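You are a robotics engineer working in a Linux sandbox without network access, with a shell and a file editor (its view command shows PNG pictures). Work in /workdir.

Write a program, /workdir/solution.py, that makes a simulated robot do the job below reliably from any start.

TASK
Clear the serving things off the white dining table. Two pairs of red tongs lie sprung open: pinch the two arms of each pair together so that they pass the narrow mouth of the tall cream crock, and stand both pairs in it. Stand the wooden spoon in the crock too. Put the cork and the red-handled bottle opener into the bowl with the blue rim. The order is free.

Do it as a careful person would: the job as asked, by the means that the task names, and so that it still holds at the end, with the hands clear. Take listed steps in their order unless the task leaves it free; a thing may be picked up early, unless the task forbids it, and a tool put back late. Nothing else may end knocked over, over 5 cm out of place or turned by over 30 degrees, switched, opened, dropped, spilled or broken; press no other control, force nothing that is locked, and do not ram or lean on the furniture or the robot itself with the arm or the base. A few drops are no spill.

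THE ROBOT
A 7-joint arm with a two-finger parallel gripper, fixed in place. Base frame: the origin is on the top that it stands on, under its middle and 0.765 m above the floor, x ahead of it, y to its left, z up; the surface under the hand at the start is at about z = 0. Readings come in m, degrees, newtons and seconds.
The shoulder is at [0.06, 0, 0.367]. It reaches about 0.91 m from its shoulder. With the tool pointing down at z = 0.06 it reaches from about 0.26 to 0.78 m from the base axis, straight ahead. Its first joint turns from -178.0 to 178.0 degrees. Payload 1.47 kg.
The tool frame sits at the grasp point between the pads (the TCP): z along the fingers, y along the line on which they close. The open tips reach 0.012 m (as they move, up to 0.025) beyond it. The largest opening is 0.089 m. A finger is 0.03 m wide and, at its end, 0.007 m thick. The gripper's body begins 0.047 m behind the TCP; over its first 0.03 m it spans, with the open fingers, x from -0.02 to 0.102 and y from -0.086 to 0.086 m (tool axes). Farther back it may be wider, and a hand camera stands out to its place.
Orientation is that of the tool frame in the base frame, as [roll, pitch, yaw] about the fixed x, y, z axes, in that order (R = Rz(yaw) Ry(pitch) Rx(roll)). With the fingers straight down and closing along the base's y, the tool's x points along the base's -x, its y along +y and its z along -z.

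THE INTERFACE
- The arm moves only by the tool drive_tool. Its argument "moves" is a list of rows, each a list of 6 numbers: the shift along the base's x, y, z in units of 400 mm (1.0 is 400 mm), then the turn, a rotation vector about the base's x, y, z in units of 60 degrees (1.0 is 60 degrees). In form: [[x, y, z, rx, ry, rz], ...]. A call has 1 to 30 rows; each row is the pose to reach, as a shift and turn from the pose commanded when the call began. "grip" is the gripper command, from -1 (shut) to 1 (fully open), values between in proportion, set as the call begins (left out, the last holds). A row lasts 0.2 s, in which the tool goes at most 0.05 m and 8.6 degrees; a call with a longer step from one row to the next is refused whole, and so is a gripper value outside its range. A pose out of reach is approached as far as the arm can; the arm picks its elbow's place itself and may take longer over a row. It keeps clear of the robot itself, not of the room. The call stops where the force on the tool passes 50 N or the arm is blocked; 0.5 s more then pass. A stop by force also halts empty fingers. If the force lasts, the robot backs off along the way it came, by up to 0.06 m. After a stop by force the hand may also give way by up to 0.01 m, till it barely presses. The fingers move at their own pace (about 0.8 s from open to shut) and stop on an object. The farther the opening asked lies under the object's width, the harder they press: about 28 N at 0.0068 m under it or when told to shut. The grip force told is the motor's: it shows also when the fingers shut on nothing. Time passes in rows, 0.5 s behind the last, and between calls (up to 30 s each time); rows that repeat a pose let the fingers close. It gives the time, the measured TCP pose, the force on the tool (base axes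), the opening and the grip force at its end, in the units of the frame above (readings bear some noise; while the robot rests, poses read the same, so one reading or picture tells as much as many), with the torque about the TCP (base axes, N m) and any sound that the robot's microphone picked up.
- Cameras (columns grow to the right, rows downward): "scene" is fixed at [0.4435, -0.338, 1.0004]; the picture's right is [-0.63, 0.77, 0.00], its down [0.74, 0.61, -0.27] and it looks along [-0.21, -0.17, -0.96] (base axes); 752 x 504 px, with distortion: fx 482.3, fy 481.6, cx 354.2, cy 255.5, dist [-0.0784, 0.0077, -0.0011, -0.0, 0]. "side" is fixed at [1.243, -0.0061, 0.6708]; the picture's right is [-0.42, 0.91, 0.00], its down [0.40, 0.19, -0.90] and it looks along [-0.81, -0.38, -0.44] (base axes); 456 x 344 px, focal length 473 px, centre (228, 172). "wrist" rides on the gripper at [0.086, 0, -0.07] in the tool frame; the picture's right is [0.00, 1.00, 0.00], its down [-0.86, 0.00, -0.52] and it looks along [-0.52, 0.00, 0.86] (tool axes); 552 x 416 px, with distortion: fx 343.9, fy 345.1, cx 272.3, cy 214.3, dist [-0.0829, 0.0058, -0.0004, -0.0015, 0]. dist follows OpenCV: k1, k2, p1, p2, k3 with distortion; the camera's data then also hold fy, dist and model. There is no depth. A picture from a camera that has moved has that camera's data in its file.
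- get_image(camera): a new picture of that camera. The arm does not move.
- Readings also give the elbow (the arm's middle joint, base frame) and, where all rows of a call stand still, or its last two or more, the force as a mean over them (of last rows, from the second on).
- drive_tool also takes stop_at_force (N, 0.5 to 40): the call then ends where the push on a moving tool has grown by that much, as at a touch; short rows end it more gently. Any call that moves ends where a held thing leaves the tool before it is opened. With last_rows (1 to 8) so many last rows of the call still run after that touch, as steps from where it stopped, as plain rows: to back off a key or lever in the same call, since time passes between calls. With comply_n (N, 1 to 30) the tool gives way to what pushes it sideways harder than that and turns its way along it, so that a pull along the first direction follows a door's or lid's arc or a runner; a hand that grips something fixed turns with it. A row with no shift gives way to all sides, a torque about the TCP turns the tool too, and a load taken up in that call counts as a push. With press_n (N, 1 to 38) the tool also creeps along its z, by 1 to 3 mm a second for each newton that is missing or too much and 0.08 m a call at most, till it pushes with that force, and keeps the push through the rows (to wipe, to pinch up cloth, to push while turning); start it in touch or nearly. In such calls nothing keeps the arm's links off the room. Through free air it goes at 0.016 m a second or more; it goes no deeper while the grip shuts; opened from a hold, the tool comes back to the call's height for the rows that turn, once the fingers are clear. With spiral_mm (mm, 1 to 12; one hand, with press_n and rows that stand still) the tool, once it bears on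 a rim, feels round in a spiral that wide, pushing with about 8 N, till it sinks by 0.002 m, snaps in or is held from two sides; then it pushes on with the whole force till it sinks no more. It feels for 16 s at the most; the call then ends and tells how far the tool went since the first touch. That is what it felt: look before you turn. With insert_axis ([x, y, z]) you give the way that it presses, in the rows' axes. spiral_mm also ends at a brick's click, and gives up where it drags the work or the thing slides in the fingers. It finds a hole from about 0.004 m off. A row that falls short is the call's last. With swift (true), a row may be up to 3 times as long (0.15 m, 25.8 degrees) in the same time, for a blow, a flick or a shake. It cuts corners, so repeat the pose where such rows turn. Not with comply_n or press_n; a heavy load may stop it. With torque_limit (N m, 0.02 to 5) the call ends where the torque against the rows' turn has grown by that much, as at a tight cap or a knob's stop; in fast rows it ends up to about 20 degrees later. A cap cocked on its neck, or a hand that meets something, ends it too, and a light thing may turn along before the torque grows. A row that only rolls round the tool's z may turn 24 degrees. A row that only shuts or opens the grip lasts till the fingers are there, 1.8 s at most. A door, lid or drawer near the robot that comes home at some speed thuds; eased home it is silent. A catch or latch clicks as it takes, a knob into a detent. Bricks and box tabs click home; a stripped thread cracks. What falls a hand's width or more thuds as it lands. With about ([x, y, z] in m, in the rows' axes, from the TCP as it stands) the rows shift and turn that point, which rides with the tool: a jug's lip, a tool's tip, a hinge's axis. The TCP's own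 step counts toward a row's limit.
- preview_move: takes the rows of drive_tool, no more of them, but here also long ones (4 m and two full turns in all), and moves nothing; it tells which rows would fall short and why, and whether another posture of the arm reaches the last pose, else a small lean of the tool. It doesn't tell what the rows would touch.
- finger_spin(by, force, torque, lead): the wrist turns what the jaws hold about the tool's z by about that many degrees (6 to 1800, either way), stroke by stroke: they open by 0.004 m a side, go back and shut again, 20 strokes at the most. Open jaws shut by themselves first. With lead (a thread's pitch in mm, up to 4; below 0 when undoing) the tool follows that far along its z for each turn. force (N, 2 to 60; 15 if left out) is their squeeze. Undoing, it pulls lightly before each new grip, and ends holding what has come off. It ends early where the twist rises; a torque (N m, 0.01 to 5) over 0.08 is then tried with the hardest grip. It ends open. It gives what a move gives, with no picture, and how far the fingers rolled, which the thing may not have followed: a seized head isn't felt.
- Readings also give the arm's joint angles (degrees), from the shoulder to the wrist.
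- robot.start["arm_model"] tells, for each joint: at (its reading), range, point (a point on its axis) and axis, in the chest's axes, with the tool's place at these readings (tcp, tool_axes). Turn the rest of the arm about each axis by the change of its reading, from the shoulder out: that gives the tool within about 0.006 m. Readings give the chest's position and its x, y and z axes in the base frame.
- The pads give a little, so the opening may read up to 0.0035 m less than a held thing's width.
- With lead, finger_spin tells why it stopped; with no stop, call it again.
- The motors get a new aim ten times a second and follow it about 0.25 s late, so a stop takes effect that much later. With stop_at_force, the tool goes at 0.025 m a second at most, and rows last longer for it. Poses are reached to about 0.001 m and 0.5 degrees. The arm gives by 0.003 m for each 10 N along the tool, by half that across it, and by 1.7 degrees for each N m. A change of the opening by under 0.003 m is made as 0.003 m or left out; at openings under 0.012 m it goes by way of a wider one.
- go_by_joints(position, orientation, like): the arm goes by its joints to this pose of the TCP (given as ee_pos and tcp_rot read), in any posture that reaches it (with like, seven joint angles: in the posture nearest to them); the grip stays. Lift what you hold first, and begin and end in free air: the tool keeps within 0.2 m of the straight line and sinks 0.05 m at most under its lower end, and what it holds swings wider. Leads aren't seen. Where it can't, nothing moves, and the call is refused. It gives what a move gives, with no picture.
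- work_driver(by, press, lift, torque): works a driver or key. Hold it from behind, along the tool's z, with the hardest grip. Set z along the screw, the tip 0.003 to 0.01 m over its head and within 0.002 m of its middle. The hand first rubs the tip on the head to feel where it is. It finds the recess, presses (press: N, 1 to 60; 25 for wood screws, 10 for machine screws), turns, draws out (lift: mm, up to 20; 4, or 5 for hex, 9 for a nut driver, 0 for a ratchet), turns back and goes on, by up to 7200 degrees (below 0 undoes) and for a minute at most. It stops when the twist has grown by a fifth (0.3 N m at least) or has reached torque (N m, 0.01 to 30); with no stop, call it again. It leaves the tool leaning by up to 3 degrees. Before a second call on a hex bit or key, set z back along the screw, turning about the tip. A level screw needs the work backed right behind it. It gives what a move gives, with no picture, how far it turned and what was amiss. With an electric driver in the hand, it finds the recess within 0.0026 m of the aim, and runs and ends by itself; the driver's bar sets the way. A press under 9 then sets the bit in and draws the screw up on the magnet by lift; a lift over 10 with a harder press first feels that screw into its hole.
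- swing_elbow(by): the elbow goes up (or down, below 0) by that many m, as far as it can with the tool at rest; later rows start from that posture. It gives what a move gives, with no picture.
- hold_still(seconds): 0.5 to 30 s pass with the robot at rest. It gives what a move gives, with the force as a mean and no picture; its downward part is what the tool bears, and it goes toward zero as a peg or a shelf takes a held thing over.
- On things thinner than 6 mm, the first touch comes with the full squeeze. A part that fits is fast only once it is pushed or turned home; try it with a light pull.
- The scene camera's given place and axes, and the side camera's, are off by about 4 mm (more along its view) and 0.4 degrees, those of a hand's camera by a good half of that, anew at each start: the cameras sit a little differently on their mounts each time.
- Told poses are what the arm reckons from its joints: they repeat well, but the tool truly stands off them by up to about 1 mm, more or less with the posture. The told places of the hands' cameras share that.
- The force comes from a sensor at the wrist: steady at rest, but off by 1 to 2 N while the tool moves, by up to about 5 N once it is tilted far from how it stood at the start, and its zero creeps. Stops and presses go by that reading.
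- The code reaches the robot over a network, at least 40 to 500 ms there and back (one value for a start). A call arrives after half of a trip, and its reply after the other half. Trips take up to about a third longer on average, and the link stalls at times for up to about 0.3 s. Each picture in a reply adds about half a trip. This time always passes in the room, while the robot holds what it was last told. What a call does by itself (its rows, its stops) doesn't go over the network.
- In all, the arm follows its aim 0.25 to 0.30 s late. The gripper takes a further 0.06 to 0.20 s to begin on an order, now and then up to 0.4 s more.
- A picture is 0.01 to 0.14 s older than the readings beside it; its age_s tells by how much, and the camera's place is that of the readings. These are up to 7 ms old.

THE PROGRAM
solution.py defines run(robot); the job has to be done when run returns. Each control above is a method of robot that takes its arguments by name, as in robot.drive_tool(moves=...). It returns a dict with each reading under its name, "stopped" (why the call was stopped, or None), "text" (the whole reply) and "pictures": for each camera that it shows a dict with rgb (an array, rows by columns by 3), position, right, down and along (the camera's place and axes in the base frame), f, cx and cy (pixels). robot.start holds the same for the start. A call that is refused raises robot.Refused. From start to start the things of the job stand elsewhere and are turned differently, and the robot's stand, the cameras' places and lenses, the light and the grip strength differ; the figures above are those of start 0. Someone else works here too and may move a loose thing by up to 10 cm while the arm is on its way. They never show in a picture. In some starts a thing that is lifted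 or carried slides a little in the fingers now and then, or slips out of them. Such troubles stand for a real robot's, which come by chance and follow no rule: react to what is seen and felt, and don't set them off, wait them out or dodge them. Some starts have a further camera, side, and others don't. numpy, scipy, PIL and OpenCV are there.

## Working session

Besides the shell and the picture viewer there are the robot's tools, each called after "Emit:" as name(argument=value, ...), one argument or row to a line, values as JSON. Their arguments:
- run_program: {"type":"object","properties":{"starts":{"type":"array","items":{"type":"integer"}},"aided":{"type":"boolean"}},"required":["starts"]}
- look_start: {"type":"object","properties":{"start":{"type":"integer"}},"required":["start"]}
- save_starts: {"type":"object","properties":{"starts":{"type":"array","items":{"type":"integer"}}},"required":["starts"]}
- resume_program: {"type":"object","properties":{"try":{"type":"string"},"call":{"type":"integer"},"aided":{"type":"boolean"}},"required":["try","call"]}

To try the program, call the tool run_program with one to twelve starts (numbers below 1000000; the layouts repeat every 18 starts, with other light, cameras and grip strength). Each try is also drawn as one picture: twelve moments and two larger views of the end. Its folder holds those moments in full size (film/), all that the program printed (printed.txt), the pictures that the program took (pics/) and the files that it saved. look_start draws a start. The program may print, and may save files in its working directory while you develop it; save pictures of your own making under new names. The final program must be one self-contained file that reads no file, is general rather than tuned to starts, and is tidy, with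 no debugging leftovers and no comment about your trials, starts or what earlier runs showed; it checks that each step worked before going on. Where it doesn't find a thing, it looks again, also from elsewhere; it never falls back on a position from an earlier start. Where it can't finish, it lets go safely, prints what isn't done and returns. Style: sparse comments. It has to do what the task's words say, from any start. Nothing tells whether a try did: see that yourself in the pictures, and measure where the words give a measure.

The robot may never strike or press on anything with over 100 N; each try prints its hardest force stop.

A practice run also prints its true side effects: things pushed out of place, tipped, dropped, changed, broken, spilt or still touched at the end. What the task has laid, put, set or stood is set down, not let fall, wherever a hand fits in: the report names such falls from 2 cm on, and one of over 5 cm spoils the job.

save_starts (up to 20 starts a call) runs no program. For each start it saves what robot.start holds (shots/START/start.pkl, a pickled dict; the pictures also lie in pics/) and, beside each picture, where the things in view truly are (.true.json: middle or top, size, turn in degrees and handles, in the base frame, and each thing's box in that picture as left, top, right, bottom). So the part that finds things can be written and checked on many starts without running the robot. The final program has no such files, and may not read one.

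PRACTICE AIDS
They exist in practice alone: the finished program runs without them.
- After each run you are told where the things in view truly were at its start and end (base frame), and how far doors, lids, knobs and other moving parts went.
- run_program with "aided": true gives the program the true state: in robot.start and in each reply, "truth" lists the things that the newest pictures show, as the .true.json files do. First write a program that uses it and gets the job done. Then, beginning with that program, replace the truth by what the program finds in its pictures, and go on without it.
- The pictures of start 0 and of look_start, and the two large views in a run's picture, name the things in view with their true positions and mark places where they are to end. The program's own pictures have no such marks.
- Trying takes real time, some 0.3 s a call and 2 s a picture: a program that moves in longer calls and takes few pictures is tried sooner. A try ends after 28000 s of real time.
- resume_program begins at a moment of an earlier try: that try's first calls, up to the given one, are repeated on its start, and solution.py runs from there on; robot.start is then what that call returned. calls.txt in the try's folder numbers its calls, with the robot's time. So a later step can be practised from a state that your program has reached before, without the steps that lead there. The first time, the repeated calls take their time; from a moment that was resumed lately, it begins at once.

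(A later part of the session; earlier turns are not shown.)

```bash
cd /workdir && cat src/25_things.py src/35_plan.py
```

```text
# ---------------------------------------------------------------- the things

CROCK_RIM, CROCK_FLOOR, CROCK_NECK = 0.200, 0.005, 0.0365
CROCK = revolve([(0.056, 0.01), (0.056, 0.16), (0.046, 0.182), (0.045, 0.2), (0.04, 0.201), (CROCK_NECK, 0.188)], 0.006)
BOWL_RIM, BOWL_RADIUS = 0.065, 0.0655
BOWL_INSIDE = np.array([(0, 0.01), (0.025, 0.011), (0.042, 0.018), (0.054, 0.035), (0.063, BOWL_RIM)])
BOWL = revolve([*BOWL_INSIDE, (0.067, BOWL_RIM), (0.058, 0.03)])
TONGS_OPEN, TONGS_SHUT = rad(6.15), rad(-1.1)


def rod(x0, r0, x1, r1):
    return np.r_[circle(r0, x0, 10), circle(r1, x1, 10)][:, [2, 0, 1]]


def plate(outline, thickness):
    """An upright plate, from (x, half height) pairs."""
    return np.array([(x, y * thickness / 2, z * h) for x, h in outline for y in (-1, 1) for z in (-1, 1)])


Shape = collections.namedtuple("Shape", "colour coloured steel")


def tongs_shape(spread):
    """The hinge is the origin, the tips lie along x."""
    red = [np.concatenate([circle(r, side * z, 12) for r, z in ((0.0083, 0.0094), (0.0083, 0.0137), (0.0073, 0.0146))])
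           for side in (-1, 1)]
    steel = [np.r_[circle(0.0072, -0.009, 12), circle(0.0072, 0.009, 12)]]
    ring = [carry(pose(-0.0133 * X, a * Z), circle(0.0022, 0, 6)[:, [0, 2, 1]] + 0.0064 * X)
            for a in rad(np.arange(0, 361, 40))]
    red += [np.r_[a, b] for a, b in zip(ring, ring[1:])]
    for side in (-1, 1):
        arm = pose(turn=side * spread * Z) @ pose(side * 0.0064 * Y)
        tip = [(0.202, 0.007), (0.228, 0.0145), (0.245, 0.0145), (0.256, 0.009), (0.261, 0.002)]
        red += [carry(arm, plate([(0.022, 0.009), (0.16, 0.009)], 0.0034)), carry(arm, plate(tip, 0.0035))]
        steel += [carry(arm, plate([(a, 0.008), (b, 0.008)], 0.003)) for a, b in ((0.004, 0.022), (0.16, 0.202))]
    return Shape("red", red, steel)


def spoon_shape():
    oval = circle(1, 0, 16) * (0.043, 0.024, 0)
    handle = np.r_[rod(0, 0.002, 0.002, 0.0046), rod(0.006, 0.0062, 0.217, 0.0053)]
    return Shape("wood", [handle, np.r_[oval + (0.256, 0, 0.006), 0.6 * oval + (0.256, 0, -0.004)]], [])


def opener_shape():
    head = np.array([(x, y * s, z) for x, y in ((0.1, 0.008), (0.11, 0.02), (0.14, 0.018))
                     for s in (-1, 1) for z in (-0.003, 0.003)])
    handle = np.r_[rod(0, 0.007, 0.012, 0.0105), rod(0.035, 0.011, 0.088, 0.008)]
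    return Shape("red", [handle], [rod(0.088, 0.007, 0.1, 0.006), head])


def fill(parts, step=0.005):
    """Points all over convex parts."""
    points = np.concatenate([np.linspace(a, b, int(norm(a - b) / step * 1.5) + 2)
                             for part in parts for a, b in itertools.combinations(part, 2)])
    return points[np.unique(np.round(points / step), axis=0, return_index=True)[1]]


def chain(*runs):
    """Spheres along x, as (from, to, radius) runs."""
    return np.array([(x, 0, 0, r, 0.0) for a, b, r in runs for x in np.linspace(a, b, int((b - a) / 0.025) + 2)])


class Kind:
    """Shape, look and handling of one kind of thing. Its x axis runs to the end that goes in first."""

    def __init__(self, name, count, sure, shape, height, ends, balance, widths, spheres, pinched=None):
        self.name, self.count, self.sure = name, count, sure
        self.shape, self.held_shape = shape, pinched or shape
        self.cloud = fill(shape.coloured + shape.steel)
        self.height = height
        self.back, self.tip = ends
        self.balance = balance
        self.held_width, self.span = widths
        self.spheres = spheres


TONGS = Kind("tongs", 2, 0.52, tongs_shape(TONGS_OPEN), 0.015, (-0.022, 0.261), 0.115, (0.015, 0.052),
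             chain((0, 0.25, 0.015)), tongs_shape(TONGS_SHUT))
SPOON = Kind("wooden spoon", 1, 0.55, spoon_shape(), 0.006, (0, 0.299), 0.165, (0.012, 0.038),
             chain((0, 0.21, 0.008), (0.24, 0.275, 0.024)))
OPENER = Kind("bottle opener", 1, 0.62, opener_shape(), 0.011, (0, 0.14), 0.065, (0.021, 0.048),
              chain((0.01, 0.09, 0.011), (0.12, 0.12, 0.021)))
CORK = Kind("cork", 1, 0.42, Shape("wood", [rod(-0.022, 0.0115, 0.022, 0.0115)], []), 0.0115, (-0.022, 0.022), 0.0,
            (0.023, 0.05), chain((-0.011, 0.011, 0.016)))


class Thing:
    def __init__(self, kind, at):
        self.kind, self.at = kind, at

    @property
    def cloud(self):
        return carry(self.at, self.kind.cloud)

    @property
    def middle(self):
        return spot(self.at, self.kind.balance * X)

    def mask(self, view):
        return view.silhouette(self.kind.shape.coloured + self.kind.shape.steel, self.at)


def tool_on(point, along, pitch, flip, lowest):
    """The tool over a point, closing across 'along', with its z 'pitch' down from that direction.

    The pads cover the point as well as they can without the tips going under 'lowest'."""
    z = np.cos(pitch) * along - np.sin(pitch) * Z
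    x = np.sin(pitch) * along + np.cos(pitch) * Z
    height = point[2] - lowest
    inside = min(FINGER_HALF, height / 2 / max(abs(x[2]), 1e-6))
    depth = min((height - inside * abs(x[2])) / -z[2], 0.014)
    place = point + (FINGER_HALF - inside) * np.sign(x[2]) * x + (depth - finger_reach(0.018)) * z
    return frame(place, flip * x, z)


# ---------------------------------------------------------------- ways to take and to set down

Slot = collections.namedtuple("Slot", "foot neck lean_foot lean_neck")
# Offsets in the crock, ahead of the hand and to its left. Each thing enters behind the last and is leant
# forward, so that the mouth stays free for the next.
SPOON_SLOT = Slot((0.008, 0), (0.002, 0), (0.008, 0), (0.017, 0.021))
TONGS_SLOTS = (Slot((-0.026, -0.004), (-0.013, -0.003), (-0.02, -0.003), (0.018, -0.006)),
               Slot((-0.026, 0), (-0.015, 0), (-0.024, 0), (-0.006, 0)))
DODGES = ((0, 0), (0, 0), (0, -0.012), (0, 0.012), (-0.008, 0), (0.012, -0.012))
HOVER = 0.23
PUSH_OPENING = 0.04


def about(point, turn):
    return pose(point) @ pose(turn=turn) @ pose(-np.asarray(point))


def shifted(T, shift):
    return pose(shift) @ T


def track_to(T, back):
    return np.stack([shifted(T, back), shifted(T, back / 2), T], -3)


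def cork_grips(thing):
    """Tool poses, with prices, for an upright cork."""
    return [(tool_on(thing.middle + up * Z, heading(rad(a)), rad(pitch), flip, 0.009 + up), abs(pitch - 70) / 100 + 8 * up)
            for a in range(0, 360, 10) for pitch in (90, 75, 60, 48, 38, 29) for flip in (1, -1) for up in (0, 0.015)]


def lying_grips(thing, final):
    """Tool poses, with prices, across a lying thing; one for the crock is taken slantwise at its back end."""
    kind, along = thing.kind, unit(thing.at[:3, 0] * (1, 1, 0))
    pitches, rolls, flips, ideal = (35, 45, 60, 75, 90, 105, 120, 135, 145), (0,), (1, -1), (kind.balance, 90, 100)
    if kind is CORK:
        stations = (0,)
    elif kind is OPENER:
        stations, rolls, ideal = (0.025, 0.04, 0.055, 0.07), (0, -10, 10, -18, 18), (0.045, 90, 100)
    elif final:
        stations = (0.05, 0.04, 0.06) if kind is SPOON else (0.03,)
        pitches, flips, ideal = (58, 64, 69, 74), (-1,), (stations[0], 64, 12)
    else:
        stations = (0.03, 0.06, 0.09, 0.115) + (0.15, 0.19) * (kind is SPOON)
    tools = []
    for station, pitch, roll, flip in itertools.product(stations, pitches, rolls, flips):
        point = spot(thing.at, station * X)
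        lowest = 0.001 + (kind.span / 2 + 0.005) * abs(np.sin(rad(roll)))
        tools.append((about(point, rad(roll) * along) @ tool_on(point, along, rad(pitch), flip, lowest),
                      6 * abs(station - ideal[0]) + abs(pitch - ideal[1]) / ideal[2] + abs(roll) / 40))
    return tools


def grips(thing, final):
    """Ways to take the thing; those that are not final only serve to lay it elsewhere."""
    tools = cork_grips(thing) if abs(thing.at[2, 0]) > 0.7 else lying_grips(thing, final)
    return gather([(track_to(T, 0.07 * unit(Z - slant * T[:3, 2])), price + 0.05 * slant)
                   for T, price in tools for slant in (0, 3)])


def grip_of(thing, tool):
    """The thing's pose in the tool; a cork is round, so its y axis is laid along the tool's."""
    grip = inv(tool) @ thing.at
    return frame(grip[:3, 3], grip[:3, 0], np.cross(grip[:3, 0], Y)) if thing.kind is CORK else grip


def grip_opening(kind, grip):
    """Wide enough to come down around the thing where this grip takes it."""
    return kind.span + (kind is TONGS) * max(inv(grip)[0, 3] - 0.03, 0) * 2 * TONGS_OPEN


def followed(track, before, now):
    """The track moved along with its thing, or None if the thing lies much otherwise than before."""
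    a, b = before.at[:3, 0], now.at[:3, 0]
    if a @ b < np.cos(rad(8)) or norm(now.middle - before.middle) > 0.025:
        return None
    return shifted(about(before.middle, np.cross(a, b)[2] * Z), (now.middle - before.middle) * (1, 1, 0)) @ track


@functools.cache
def bowl_poses(kind):
    """Poses in which the thing touches the inside of a bowl at the origin, priced by how far it would settle."""
    if kind is CORK:
        choices = itertools.product(range(-180, 180, 10), (0,), (0, 0.011, 0.022))
    else:
        choices = itertools.product((-38, -30, -22, -14, 14, 22, 30, 38), (0, -20, 20, -35, 35), (0.006, 0.015, 0.024))
    poses, prices = [], []
    for slope, roll, out in choices:
        T = pose(turn=rad(slope) * Y) @ pose(turn=rad(roll) * X) @ pose(-(kind.back + kind.tip) / 2 * X)
        T = shifted(T, -np.copysign(out, slope) * X)
        cloud = carry(T, kind.cloud)
        radius = norm(cloud[:, :2], axis=1)
        T = raised(T, (np.where(radius < 0.069, np.interp(radius, *BOWL_INSIDE.T), 0) - cloud[:, 2]).max())
        for a, drop in itertools.product(rad(np.arange(0, 360, 15)), (0.002, 0.008)):
            poses.append(pose(drop * Z, a * Z) @ T)
            prices.append(50 * (spot(T, kind.balance * X)[2] + drop) + abs(roll) / 100)
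    return np.array(poses), np.array(prices) - min(prices)


def into_bowl(kind, grip, bowl, taken):
    """Ways to lay the held thing in the bowl, clear of the points that are taken."""
    poses, prices = bowl_poses(kind)
    poses = shifted(poses, np.r_[bowl, 0])
    tools = poses @ inv(grip)
    useful = (tools[:, 2, 2] < -0.45) & (prices < 1.4)
    near = cKDTree(np.r_[taken, [(9, 9, 9)]]).query(carry(poses[useful], kind.spheres[:, :3]))[0].min(1)
    return Ways(track_to(tools[useful], 0.09 * Z), prices[useful] + 20 * np.maximum(0.02 - near, 0))


def standing(kind, crock, bearing, foot, neck):
    """The thing's pose with its tip on the crock's floor at 'foot' and its axis through 'neck' at the rim."""
    floor = pose((*crock, 0), bearing * Z)
    low, high = spot(floor, (*foot, CROCK_FLOOR)), spot(floor, (*neck, CROCK_RIM))
    return frame(low, low - high, -heading(bearing)) @ pose(-kind.tip * X)


def drawn_out(T, length):
    return T @ pose(-length * X)


def into_crock(kind, grip, crock, bearings, slot):
    """Ways into the crock and away. They begin beside it, where the hand's camera sees the rim."""
    pairs = []
    for bearing, price in bearings:
        entry = standing(kind, crock, bearing, slot.foot, slot.neck)
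        down = [drawn_out(entry, length) @ inv(grip) for length in (HOVER, 0.15, 0.075, 0)]
        leant = standing(kind, crock, bearing, slot.lean_foot, slot.lean_neck) @ inv(grip)
        ahead, left = heading(bearing), heading(bearing + np.pi / 2)
        for side, back in itertools.product((0.125, -0.125), (0.11, 0.07)):
            beside = [shifted(down[0], share * side * left - (0.07 + share * (back - 0.07)) * ahead) for share in (1, 0.5, 0)]
            pairs.append(([*beside, *down, leant, leant @ pose(-0.09 * Z)], price + 4 * (0.11 - back)))
    return gather(pairs)


def against_crock(crock, direction):
    """Ways to bring the fingers to the crock's foot, from where they can slide it along without tipping it."""
    tools = [tool_on(np.r_[crock, height] - 0.082 * direction, direction, rad(pitch), flip, 0)
             for height in (0.028, 0.04) for pitch in (35, 45, 55) for flip in (1, -1)]
    return gather([(track_to(T, 0.09 * Z - 0.03 * direction), 10 * T[2, 3]) for T in tools])
```

```bash
cd /workdir && cat src/30_vision.py src/38_world.py
```

```text
# ---------------------------------------------------------------- pictures

def ramp(value, low, high):
    return np.clip((value - low) / (high - low), 0, 1).astype(np.float32)


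def blur(layer, sigma):
    return cv2.GaussianBlur(layer, (0, 0), sigma)


def disc(radius):
    return cv2.getStructuringElement(cv2.MORPH_ELLIPSE, (2 * int(radius) + 1,) * 2)


def sample(layer, pixels):
    rows = pixels.reshape(-1, pixels.shape[-2], 2)
    return cv2.remap(layer, rows, None, cv2.INTER_LINEAR).reshape(pixels.shape[:-1] + layer.shape[2:])


class View:
    """A picture with its camera, its colours weighed against white, and what the robot leaves visible."""

    def __init__(self, picture, centres, radii, on_hand):
        self.place = np.array(picture["position"])
        self.axes = np.array([picture[name] for name in ("right", "down", "along")])
        self.focal = np.array([picture["f"], picture.get("fy", picture["f"])])
        self.centre = np.array([picture["cx"], picture["cy"]])
        self.lens = picture.get("dist", np.zeros(5))
        rgb = np.asarray(picture["rgb"], np.float32)
        self.shape = rgb.shape[:2]
        pale = rgb[np.ptp(rgb, axis=2) <= max(0.25 * rgb.mean(), np.percentile(np.ptp(rgb, axis=2), 10))]
        white = np.median(pale[pale.sum(1) >= np.percentile(pale.sum(1), 60)], 0) + 1
        r, g, b = blur(rgb / white, 0.6).transpose(2, 0, 1)
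        self.light = (r + g + b) / 3
        warm, yellow = (r - g) / (r + g + 0.05), (g - b) / (g + b + 0.05)
        red = ramp(warm - 0.65 * np.maximum(yellow, 0), 0.05, 0.22)
        self.layers = {"red": red, "wood": ramp(np.minimum(yellow / 0.21, warm / 0.13), 0.35, 0.75) * (1 - red),
                       "leaf": ramp(np.minimum(-warm, yellow), 0.015, 0.05), "blue": (b - r) / (b + r + 0.1),
                       "tint": np.hypot(warm, yellow), "light": self.light, "shade": np.log(g + 0.05)}
        self.layers["plain"] = ramp(self.light, 0.25, 0.4) * ramp(-self.layers["tint"], -0.14, -0.09)
        self.layers["pale"] = ramp(-np.abs(warm), -0.14, -0.09)
        self.layers["grain"] = blur(np.abs(self.layers["shade"] - blur(self.layers["shade"], 2.5)), 1)
        hidden = self.balls(centres, radii + (0.004 if on_hand else 0.012)) > 0
        if on_hand:
            hidden &= (self.light < 0.5) & (red + self.layers["wood"] < 0.3)
        self.seen = (~hidden).astype(np.float32)
        self._slopes = {}

    def without(self, mask):
        view = copy.copy(self)
        view.seen = self.seen * (cv2.dilate(mask, disc(3)) == 0)
        return view

    def pixels(self, P):
        x, y, z = np.moveaxis((P - self.place) @ self.axes.T, -1, 0)
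        x, y = x / np.maximum(z, 1e-4), y / np.maximum(z, 1e-4)
        r = np.minimum(x * x + y * y, 2.5)
        k1, k2, p1, p2, k3 = self.lens
        gain = 1 + r * (k1 + r * (k2 + r * k3))
        lens = np.stack([x * (gain + 2 * p1 * y + 2 * p2 * x) + p2 * r,
                         y * (gain + 2 * p1 * y + 2 * p2 * x) + p1 * r], -1)
        return np.where(z[..., None] > 0.005, np.clip(lens * self.focal + self.centre, -9000, 9000), -9000).astype("f")

    def balls(self, centres, radii):
        mask = np.zeros(self.shape, np.uint8)
        for centre, radius in zip(centres, radii):
            if (centre - self.place) @ self.axes[2] > radius + 0.005:
                rim = carry(frame(centre, centre - self.place, self.axes[0]), circle(radius, 0, 14)[:, [2, 0, 1]])
                cv2.fillConvexPoly(mask, cv2.convexHull(np.round(self.pixels(rim)).astype(np.int32)), 1)
        return mask

    def silhouette(self, parts, T, screens=()):
        """The pixels that convex parts cover, but for those where a screen stands in front."""
        mask = np.zeros(self.shape, np.uint8)
        shapes = [(carry(T, part), value) for value, group in enumerate((screens, parts)) for part in group]
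        for points, value in sorted(shapes, key=lambda shape: -norm(shape[0].mean(0) - self.place)):
            corners = self.pixels(points)
            if np.abs(corners).max() < 2000:
                cv2.fillConvexPoly(mask, cv2.convexHull(np.round(corners * 8).astype(np.int32)), value, shift=3)
        return mask

    def outline(self, shape, T):
        """Points on the outline of the coloured parts, and the outward normals there, as long as their share."""
        points, normals = [np.zeros((1, 3))], [np.zeros((1, 2))]
        for part in shape.coloured:
            corners = self.pixels(carry(T, part))
            hull = cv2.convexHull(corners, returnPoints=False).ravel()
            for i, j in zip(hull, np.roll(hull, -1)) if np.abs(corners).max() < 2000 else ():
                along = corners[j] - corners[i]
                count = int(norm(along) / 7) + 1
                points.append(np.linspace(part[i], part[j], 2 * count + 1)[1::2])
                normals.append(np.tile([along[1], -along[0]], (count, 1)) / count)
        points, normals = np.concatenate(points), np.concatenate(normals)
        mask = self.silhouette(shape.coloured, T, shape.steel).astype("f")
        inner, outer = (sample(mask, (self.pixels(carry(T, points)) + step * unit(normals + 1e-9)).astype("f"))
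                        for step in (-0.7, 2))
        free = (inner > 0.3) & (outer < 0.5)
        free[0] = True
        return points[free], normals[free].astype("f")

    def slope(self, colour, sigma):
        if (colour, sigma) not in self._slopes:
            down, right = np.gradient(blur(self.layers[colour], sigma))
            self._slopes[colour, sigma] = np.dstack([right, down]) * 2.5 * sigma
        return self._slopes[colour, sigma]

    def mean(self, layer, mask):
        return np.sum(self.layers[layer] * self.seen * mask) / (np.sum(self.seen * mask) + 3)

    def match(self, shape, T):
        """How well the colour fills the thing's silhouette and no more, and which share of it is visible."""
        inside = self.silhouette(shape.coloured, T, shape.steel)
        band = cv2.dilate(inside, disc(6)) - cv2.dilate(inside, disc(2))
        within, around = self.mean(shape.colour, inside), self.mean(shape.colour, band)
        points = np.concatenate([np.linspace(part.min(0), part.max(0), 2 + int(np.ptp(part[:, 0]) / 0.01))
                                 for part in shape.coloured])
        return within - around, sample(self.seen, self.pixels(carry(T, points))).mean()


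class Chart:
    """A square map of a level plane."""

    def __init__(self, middle, reach, cell):
        self.cell = cell
        steps = np.arange(-reach, reach + cell / 2, cell)
        self.xy = np.stack(np.meshgrid(steps, steps), -1) + middle

    def pixels(self, view, height):
        return view.pixels(np.dstack([self.xy, np.full(self.xy.shape[:2], height)]))

    def peaks(self, score, count, apart):
        """The best places, with their rows and columns."""
        score = score.copy()
        for _ in range(count):
            index = np.unravel_index(score.argmax(), score.shape)
            yield self.xy[index], index
            score[norm(self.xy - self.xy[index], axis=-1) < apart] = -9


# ---------------------------------------------------------------- finding things

def nudges(T, pivot, moves, amounts):
    """T after small moves (rows of shift and turn) about the pivot, one result for each row of amounts."""
    twists = amounts @ moves
    M = np.tile(np.eye(4), (len(amounts), 1, 1))
    M[:, :3, :3] = Rotation.from_rotvec(twists[:, 3:]).as_matrix()
    M[:, :3, 3] = twists[:, :3] + pivot - M[:, :3, :3] @ pivot
    return M @ T


def fit(views, shape, T, pivot, moves, coarse):
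    """The pose near T whose outline lies best on the colour's edges; moves are the likely errors."""
    rng = np.random.default_rng(0)
    moves = np.array(moves)
    mean, spread = np.zeros(len(moves)), np.eye(len(moves))
    for sigma, count in ((coarse, 700), (coarse / 2, 250), (1.2, 160), (1.2, 120)):
        best = nudges(T, pivot, moves, mean[None])[0]
        outlines = [view.outline(shape, best) for view in views]
        for _ in range(4):
            amounts = rng.multivariate_normal(mean, spread, count)
            poses = nudges(T, pivot, moves, amounts)
            score = -0.002 * (amounts ** 2).sum(1)
            for view, (points, normals) in zip(views, outlines):
                slopes = sample(view.slope(shape.colour, sigma), view.pixels(carry(poses, points)))
                score -= (slopes * normals).sum((1, 2)) / (norm(normals, axis=1).sum() + 1)
            elite = amounts[np.argsort(-score)[:max(count // 12, 14)]]
            mean, spread = elite.mean(0), 1.6 * np.cov(elite.T) + 1e-5 * np.eye(len(moves))
    return nudges(T, pivot, moves, mean[None])[0]


def sliding(shift, turn):
    return [np.r_[shift * X, 0, 0, 0], np.r_[shift * Y, 0, 0, 0], np.r_[0, 0, 0, turn * Z]]


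def settle(view, thing, shift):
    """The thing where it fits best on the table nearby, and how surely it is there."""
    kind = thing.kind
    coarse = np.clip(shift * view.focal[0] / norm(thing.middle - view.place), 3, 10)
    moves = sliding(shift, min(shift / (kind.tip - kind.balance), 0.3))
    thing = Thing(kind, fit([view], kind.shape, thing.at, thing.middle, moves, coarse))
    quality, visible = view.match(kind.shape, thing.at)
    around = cv2.dilate(view.silhouette(kind.shape.coloured, thing.at), disc(9))
    plain = view.without(thing.mask(view)).mean("plain", around)
    return thing, quality * min(visible / 0.7, 1) * min(plain / 0.75, 1)


def between_pads(above, close, thing, pivot):
    """The thing's pose from the views before and after the hand came down, or None if it has gone."""
    shape = thing.kind.shape
    moves = sliding(0.003, rad(1)) + [np.r_[0.003 * Z, 0, 0, 0], np.r_[0, 0, 0, rad(1) * thing.at[:3, 1]]]
    at = fit([above, close], shape, thing.at, pivot, moves, 10.0)
    alone = fit([close], shape, at, pivot, sliding(0.004, rad(1.5)), 10.0)
    quality, visible = close.match(shape, alone)
    moved = norm(spot(alone @ inv(at), pivot) - pivot)
    return alone if quality > 0.4 and visible > 0.25 and moved < 0.006 else None


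def in_hand(view, kind, at, pivot, wide):
    """Where a held thing fits best near the pose 'at', and how well; it may have slid and turned between the pads."""
    along, across, up = at[:3, :3].T
    moves = [np.r_[0.005 * along, 0, 0, 0], np.r_[0.003 * up, 0, 0, 0], np.r_[0, 0, 0, rad(3) * across],
             np.r_[0.002 * across, 0, 0, 0], np.r_[0, 0, 0, rad(0.5) * up], np.r_[0, 0, 0, rad(2) * along]]
    starts = [(0, 0, 0)]
    if wide:
        starts += [(0, 2, 0), (0, -2, 0), (2.5, 0, 0), (-2.5, 0, 0), (0, 0, 2.5), (0, 0, -2.5), (0, 0, 5), (0, 0, -5)]
    poses = [fit([view], kind.held_shape, T, pivot, moves, 7.0)
             for T in nudges(at, pivot, np.array(moves[:3]), np.array(starts))]
    qualities = np.array([view.match(kind.held_shape, T)[0] for T in poses])
    best = np.argmax(qualities - 0.006 * norm(starts, axis=1))
    return poses[best], qualities[best]


def resting(kind):
    """The ways in which the kind lies on the table with its middle over the origin."""
    flat = [pose(turn=a * Z) @ pose((-kind.balance, 0, kind.height)) for a in rad(np.arange(0, 360, 5))]
    return [frame(kind.tip * Z, Z, X)] + flat[:36:6] if kind is CORK else flat


def head_first(view, thing):
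    """The opener, turned round if its steel head shows at the handle's other end."""
    both = [thing.at, thing.at @ pose(0.088 * X, np.pi * Z)]
    return Thing(OPENER, max(both, key=lambda T: view.mean("grain", view.silhouette(OPENER.shape.steel[1:], T))))


def search(view, kind, chart, allowed):
    """The thing of this kind that shows best with its middle where the chart allows, or None."""
    layer = blur(sample(view.layers[kind.shape.colour] * view.seen, chart.pixels(view, kind.height)), 0.8)
    half = int((max(kind.tip - kind.balance, kind.balance - kind.back) + 0.03) / chart.cell)
    poses, scores = resting(kind), []
    for T in poses:
        inside = np.zeros((2 * half + 1,) * 2, np.uint8)
        for part in kind.shape.coloured:
            corners = np.round((carry(T, part)[:, :2] / chart.cell + half) * 8).astype(np.int32)
            cv2.fillConvexPoly(inside, cv2.convexHull(corners), 1, shift=3)
        band = cv2.dilate(inside, disc(0.024 / chart.cell)) - cv2.dilate(inside, disc(0.01 / chart.cell))
        scores.append(cv2.filter2D(layer, -1, np.float32(inside / inside.sum() - 1.5 * band / band.sum())))
    scores = np.array(scores)
    score = np.where(allowed, scores.max(0), -1)
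    best, found = kind.sure, None
    for xy, index in chart.peaks(score, 4, 0.03):
        own = scores[(slice(None), *index)]
        for k in ([0, 1 + own[1:].argmax()] if kind is CORK else [own.argmax()]) if score[index] > 0.15 else ():
            guess = Thing(kind, pose((*xy, 0)) @ poses[k])
            guess = head_first(view, guess) if kind is OPENER else guess
            thing, quality = settle(view, guess, 0.007)
            quality -= 0.06 * (kind is CORK and k > 0)
            if quality > best:
                best, found = quality, thing
    return found


# A cue is a radius that is lower in the layer than the rim, by how much at best, and the cue's weight.
Rim = collections.namedtuple("Rim", "name layer height radius cues sure")
CROCK_LIP = Rim("crock", "shade", CROCK_RIM, 0.042, ((0.034, 0.25, 0.3), (0.039, 0.1, 0.35), (0.0445, 0.06, 0.35)), 0.36)
BOWL_LIP = Rim("bowl", "blue", BOWL_RIM, BOWL_RADIUS, ((0.0595, 0.04, 0.6), (0.0715, 0.04, 0.4)), 0.48)


def find_rim(view, rim, middle, reach, allowed=None):
    """The middle of a vessel's rim within reach, how well it fits, and how much of the rim is visible."""
    rays = circle(1, 0, 48)[:, :2]
    for cell in (max(reach / 250, 0.0012), 0.0005):
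        edge = int(0.075 / cell) + 1
        chart = Chart(middle, reach + edge * cell, cell)
        pixels = chart.pixels(view, rim.height)
        size = len(pixels) - 2 * edge

        def on_ring(layer, radius):
            return [layer[edge + j:edge + j + size, edge + i:edge + i + size]
                    for i, j in np.round(rays * radius / cell).astype(int)]

        seen = sample(view.seen, pixels) > 0.99
        pale = sample(view.layers["pale"], pixels)
        layer = blur(sample(view.layers[rim.layer], pixels), 0.6)
        score, visible = np.zeros((2, size, size), np.float32)
        for radius, full, weight in rim.cues:
            rings = [on_ring(m, r) for m in (layer, seen) for r in (rim.radius, radius)]
            for a, b, a_seen, b_seen, clean in zip(*rings, on_ring(pale, rim.radius)):
                score += weight * np.tanh((a - b) / full) * (a_seen & b_seen) * clean
                visible += weight * (a_seen & b_seen)
        places = chart.xy[edge:-edge, edge:-edge]
        ranking = np.where(allowed(places) if allowed else True, score / np.maximum(visible, 34), -1)
        row, column = np.unravel_index(ranking.argmax(), score.shape)
        middle, reach = places[row, column], 0.005
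    return middle, score[row, column] / max(visible[row, column], 18), visible[row, column] / len(rays)


def find_bouquet(view, chart):
    """The middle of the leaves and how much of them is visible."""
    pixels = chart.pixels(view, 0.31)
    seen = sample(view.seen, pixels)
    crown = disc(0.09 / chart.cell).astype("f")
    score = cv2.filter2D(seen * (sample(view.layers["leaf"], pixels) - 0.25), -1, crown / crown.sum())
    xy, index = next(chart.peaks(score, 1, 0))
    return xy, seen[norm(chart.xy - xy, axis=-1) < 0.1].mean() * (score[index] > 0.05)


def find_table(view, chart):
    """The outline of the table's visible part."""
    white = sample((view.light > 0.7) * (view.layers["tint"] < 0.07) * view.seen, chart.pixels(view, 0)) > 0.5
    white = cv2.morphologyEx(white.astype(np.uint8), cv2.MORPH_OPEN, disc(0.015 / chart.cell))
    count, labels, stats, _ = cv2.connectedComponentsWithStats(cv2.dilate(white, disc(0.03 / chart.cell)))
    if count < 2:
        raise Trouble("the table is not in view")
    top = chart.xy[(labels == 1 + stats[1:, cv2.CC_STAT_AREA].argmax()) & (white > 0)]

    def edge(angle):
        """The longest straight end of the white in this direction, and how far out it lies."""
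        out = top[::3] @ heading(angle)[:2]
        counts, steps = np.histogram(out, np.arange(np.median(out), out.max() + 0.03, 0.004))
        drops = (counts[:-3] - 3 * counts[3:]) * 3 * chart.cell ** 2 / 0.004
        return drops.max(), steps[drops.argmax() + 3]

    sides = np.arange(4) * np.pi / 2
    turn = max(rad(np.arange(0, 90, 1.0)), key=lambda a: sum(edge(a + side)[0] for side in sides))
    for angle, (length, out) in [(turn + side, edge(turn + side)) for side in sides]:
        if length > 0.15:
            top = top[top @ heading(angle)[:2] < out]
    return cv2.convexHull(top.astype("f"))[:, 0]


def find_clutter(view, chart, table):
    """Points on what lies on the table and is not known."""
    odd = sample((1 - view.layers["plain"]) * view.seen, chart.pixels(view, 0.012)) > 0.35
    odd = np.uint8(odd & (depth_in(table, chart.xy) > 0.012))
    odd = cv2.morphologyEx(cv2.morphologyEx(odd, cv2.MORPH_CLOSE, disc(0.009 / chart.cell)),
                           cv2.MORPH_OPEN, disc(0.012 / chart.cell))
    xy = chart.xy[::2, ::2][cv2.dilate(odd, disc(1))[::2, ::2] > 0]
    return np.c_[xy, np.full(len(xy), 0.024)]


def depth_in(outline, xy):
    """How far points lie inside a convex outline."""
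    sides = unit(np.roll(outline, -1, 0) - outline)
    inward = np.c_[-sides[:, 1], sides[:, 0]]
    return (xy @ inward.T - (outline * inward).sum(1)).min(-1)


# ---------------------------------------------------------------- what is where

KINDS = (TONGS, SPOON, OPENER, CORK)
CONTENTS = revolve([(0.045, CROCK_RIM), (0.075, 0.31), (0, 0.31)], 0.012)
REACH = 0.95


class World:
    def __init__(self, view):
        self.chart = Chart(view.place[:2] - view.axes[2, :2] * view.place[2] / view.axes[2, 2], 0.75, 0.003)
        self.table = find_table(view, self.chart)
        self.bouquet = find_bouquet(view, self.chart)[0]
        self.vessels = {}
        self.loose, self.stood, self.laid = [], [], {}
        self.clutter = np.zeros((0, 3))
        self.mistakes = []

    @property
    def crock(self):
        return self.vessels[CROCK_LIP]

    @property
    def bowl(self):
        return self.vessels[BOWL_LIP]

    def missing(self, kind):
        return kind.count - self.stood.count(kind) - (kind in self.laid)

    def vessel_clouds(self, contents=True):
        clouds = []
        if CROCK_LIP in self.vessels:
            clouds.append((np.r_[CROCK, CONTENTS] if contents and self.stood else CROCK) + (*self.crock, 0))
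        if BOWL_LIP in self.vessels:
            clouds.append((np.r_[BOWL, BOWL + 0.02 * Z] if contents and self.laid else BOWL) + (*self.bowl, 0))
        return clouds

    def room(self, skip=None, contents=True):
        things = [thing.cloud for thing in self.loose if thing is not skip]
        return Room(self.bouquet, self.vessel_clouds(contents) + things + [self.clutter])

    def on_table(self, xy, margin=0.0):
        return ((depth_in(self.table, xy) > margin) & (norm(xy, axis=-1) < REACH)
                & (norm(xy - self.bouquet, axis=-1) > VASE_RADIUS + margin)
                & (norm(np.maximum(np.maximum(STAND[0, :2] - xy, xy - STAND[1, :2]), 0), axis=-1) > max(margin, 0)))

    def past_fixtures(self, view):
        flowers = view.balls(np.array([(*self.bouquet, z) for z in (0.04, 0.11, 0.18, 0.32)]), (0.045,) * 3 + (0.11,))
        return view.without(flowers | view.silhouette([np.array(list(itertools.product(*STAND.T)))], np.eye(4)))

    def open_table(self, view, skip=None):
        """The view without all that is known to stand in it."""
        view = self.past_fixtures(view).without(view.silhouette(self.vessel_clouds(), np.eye(4)))
        for thing in self.loose:
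            view = view if thing is skip else view.without(thing.mask(view))
        return view

    def spot_vessel(self, view, rim):
        """Notes where the view shows the vessel, near its last place if it is still there; tells whether it does."""
        view = self.past_fixtures(view)
        known = self.vessels.get(rim)
        areas = [(self.chart.xy.mean((0, 1)), 0.6)] if known is None else [(known, 0.02), (known, 0.16)]
        fits = [find_rim(view, rim, *area, lambda xy: self.on_table(xy, 0.04)) for area in areas]
        xy, score, _ = max(zip(fits, (0.05, 0)), key=lambda pair: pair[0][1] + pair[1])[0]
        if score > rim.sure:
            self.vessels[rim] = xy
        return score > rim.sure

    def spot_thing(self, view, kind, chart, skip=None):
        allowed = self.on_table(chart.xy, -0.015)
        for mistaken, xy in self.mistakes:
            allowed &= (mistaken is not kind) | (norm(chart.xy - xy, axis=-1) > 0.02)
        return search(self.open_table(view, skip), kind, chart, allowed)

    def note(self, thing, former=None):
        self.loose = [other for other in self.loose if other is not former] + [thing]
        self.clutter = self.clutter[cKDTree(thing.cloud[:, :2]).query(self.clutter[:, :2])[0] > 0.025]

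    def in_bowl(self, view, kind):
        """Points on the thing if its colour shows in the bowl, else None; and whether the bowl is in full view."""
        chart = Chart(self.bowl, 0.06, 0.002)
        pixels = chart.pixels(view, 0.03)
        inside = sample(view.balls([np.r_[self.bowl, 0.05]], [0.062]) * view.seen, pixels)
        colour = np.uint8(sample(view.layers[kind.shape.colour], pixels) * inside > 0.6)
        xy = chart.xy[cv2.morphologyEx(colour, cv2.MORPH_OPEN, disc(2)) > 0]
        points = np.c_[xy, np.full(len(xy), 0.03)][::4] if len(xy) > 25 else None
        return points, sample(view.seen, view.pixels(circle(0.03, 0.03) + (*self.bowl, 0))).min() > 0.9

    def survey(self, view):
        """Takes stock from a view of the whole table."""
        self.table = cv2.convexHull(np.r_[self.table, find_table(view, self.chart)])[:, 0]
        bouquet, visible = find_bouquet(view, self.chart)
        if visible > 0.6:
            self.bouquet = bouquet
        lost = [rim for rim in (CROCK_LIP, BOWL_LIP) if not self.spot_vessel(view, rim)]
        for kind in (OPENER, CORK) if BOWL_LIP not in lost else ():
            points, _ = self.in_bowl(view, kind)
            if points is not None:
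                self.laid[kind] = points
        self.loose = []
        for kind in KINDS:
            for _ in range(kind.count - (kind in self.laid)):
                thing = self.spot_thing(view, kind, self.chart)
                if thing is None:
                    break
                self.loose.append(thing)
            for _ in range(sum(thing.kind is kind for thing in self.loose) - self.missing(kind)):
                self.stood.remove(kind)
        self.clutter = find_clutter(self.open_table(view), self.chart, self.table)
        return lost
```

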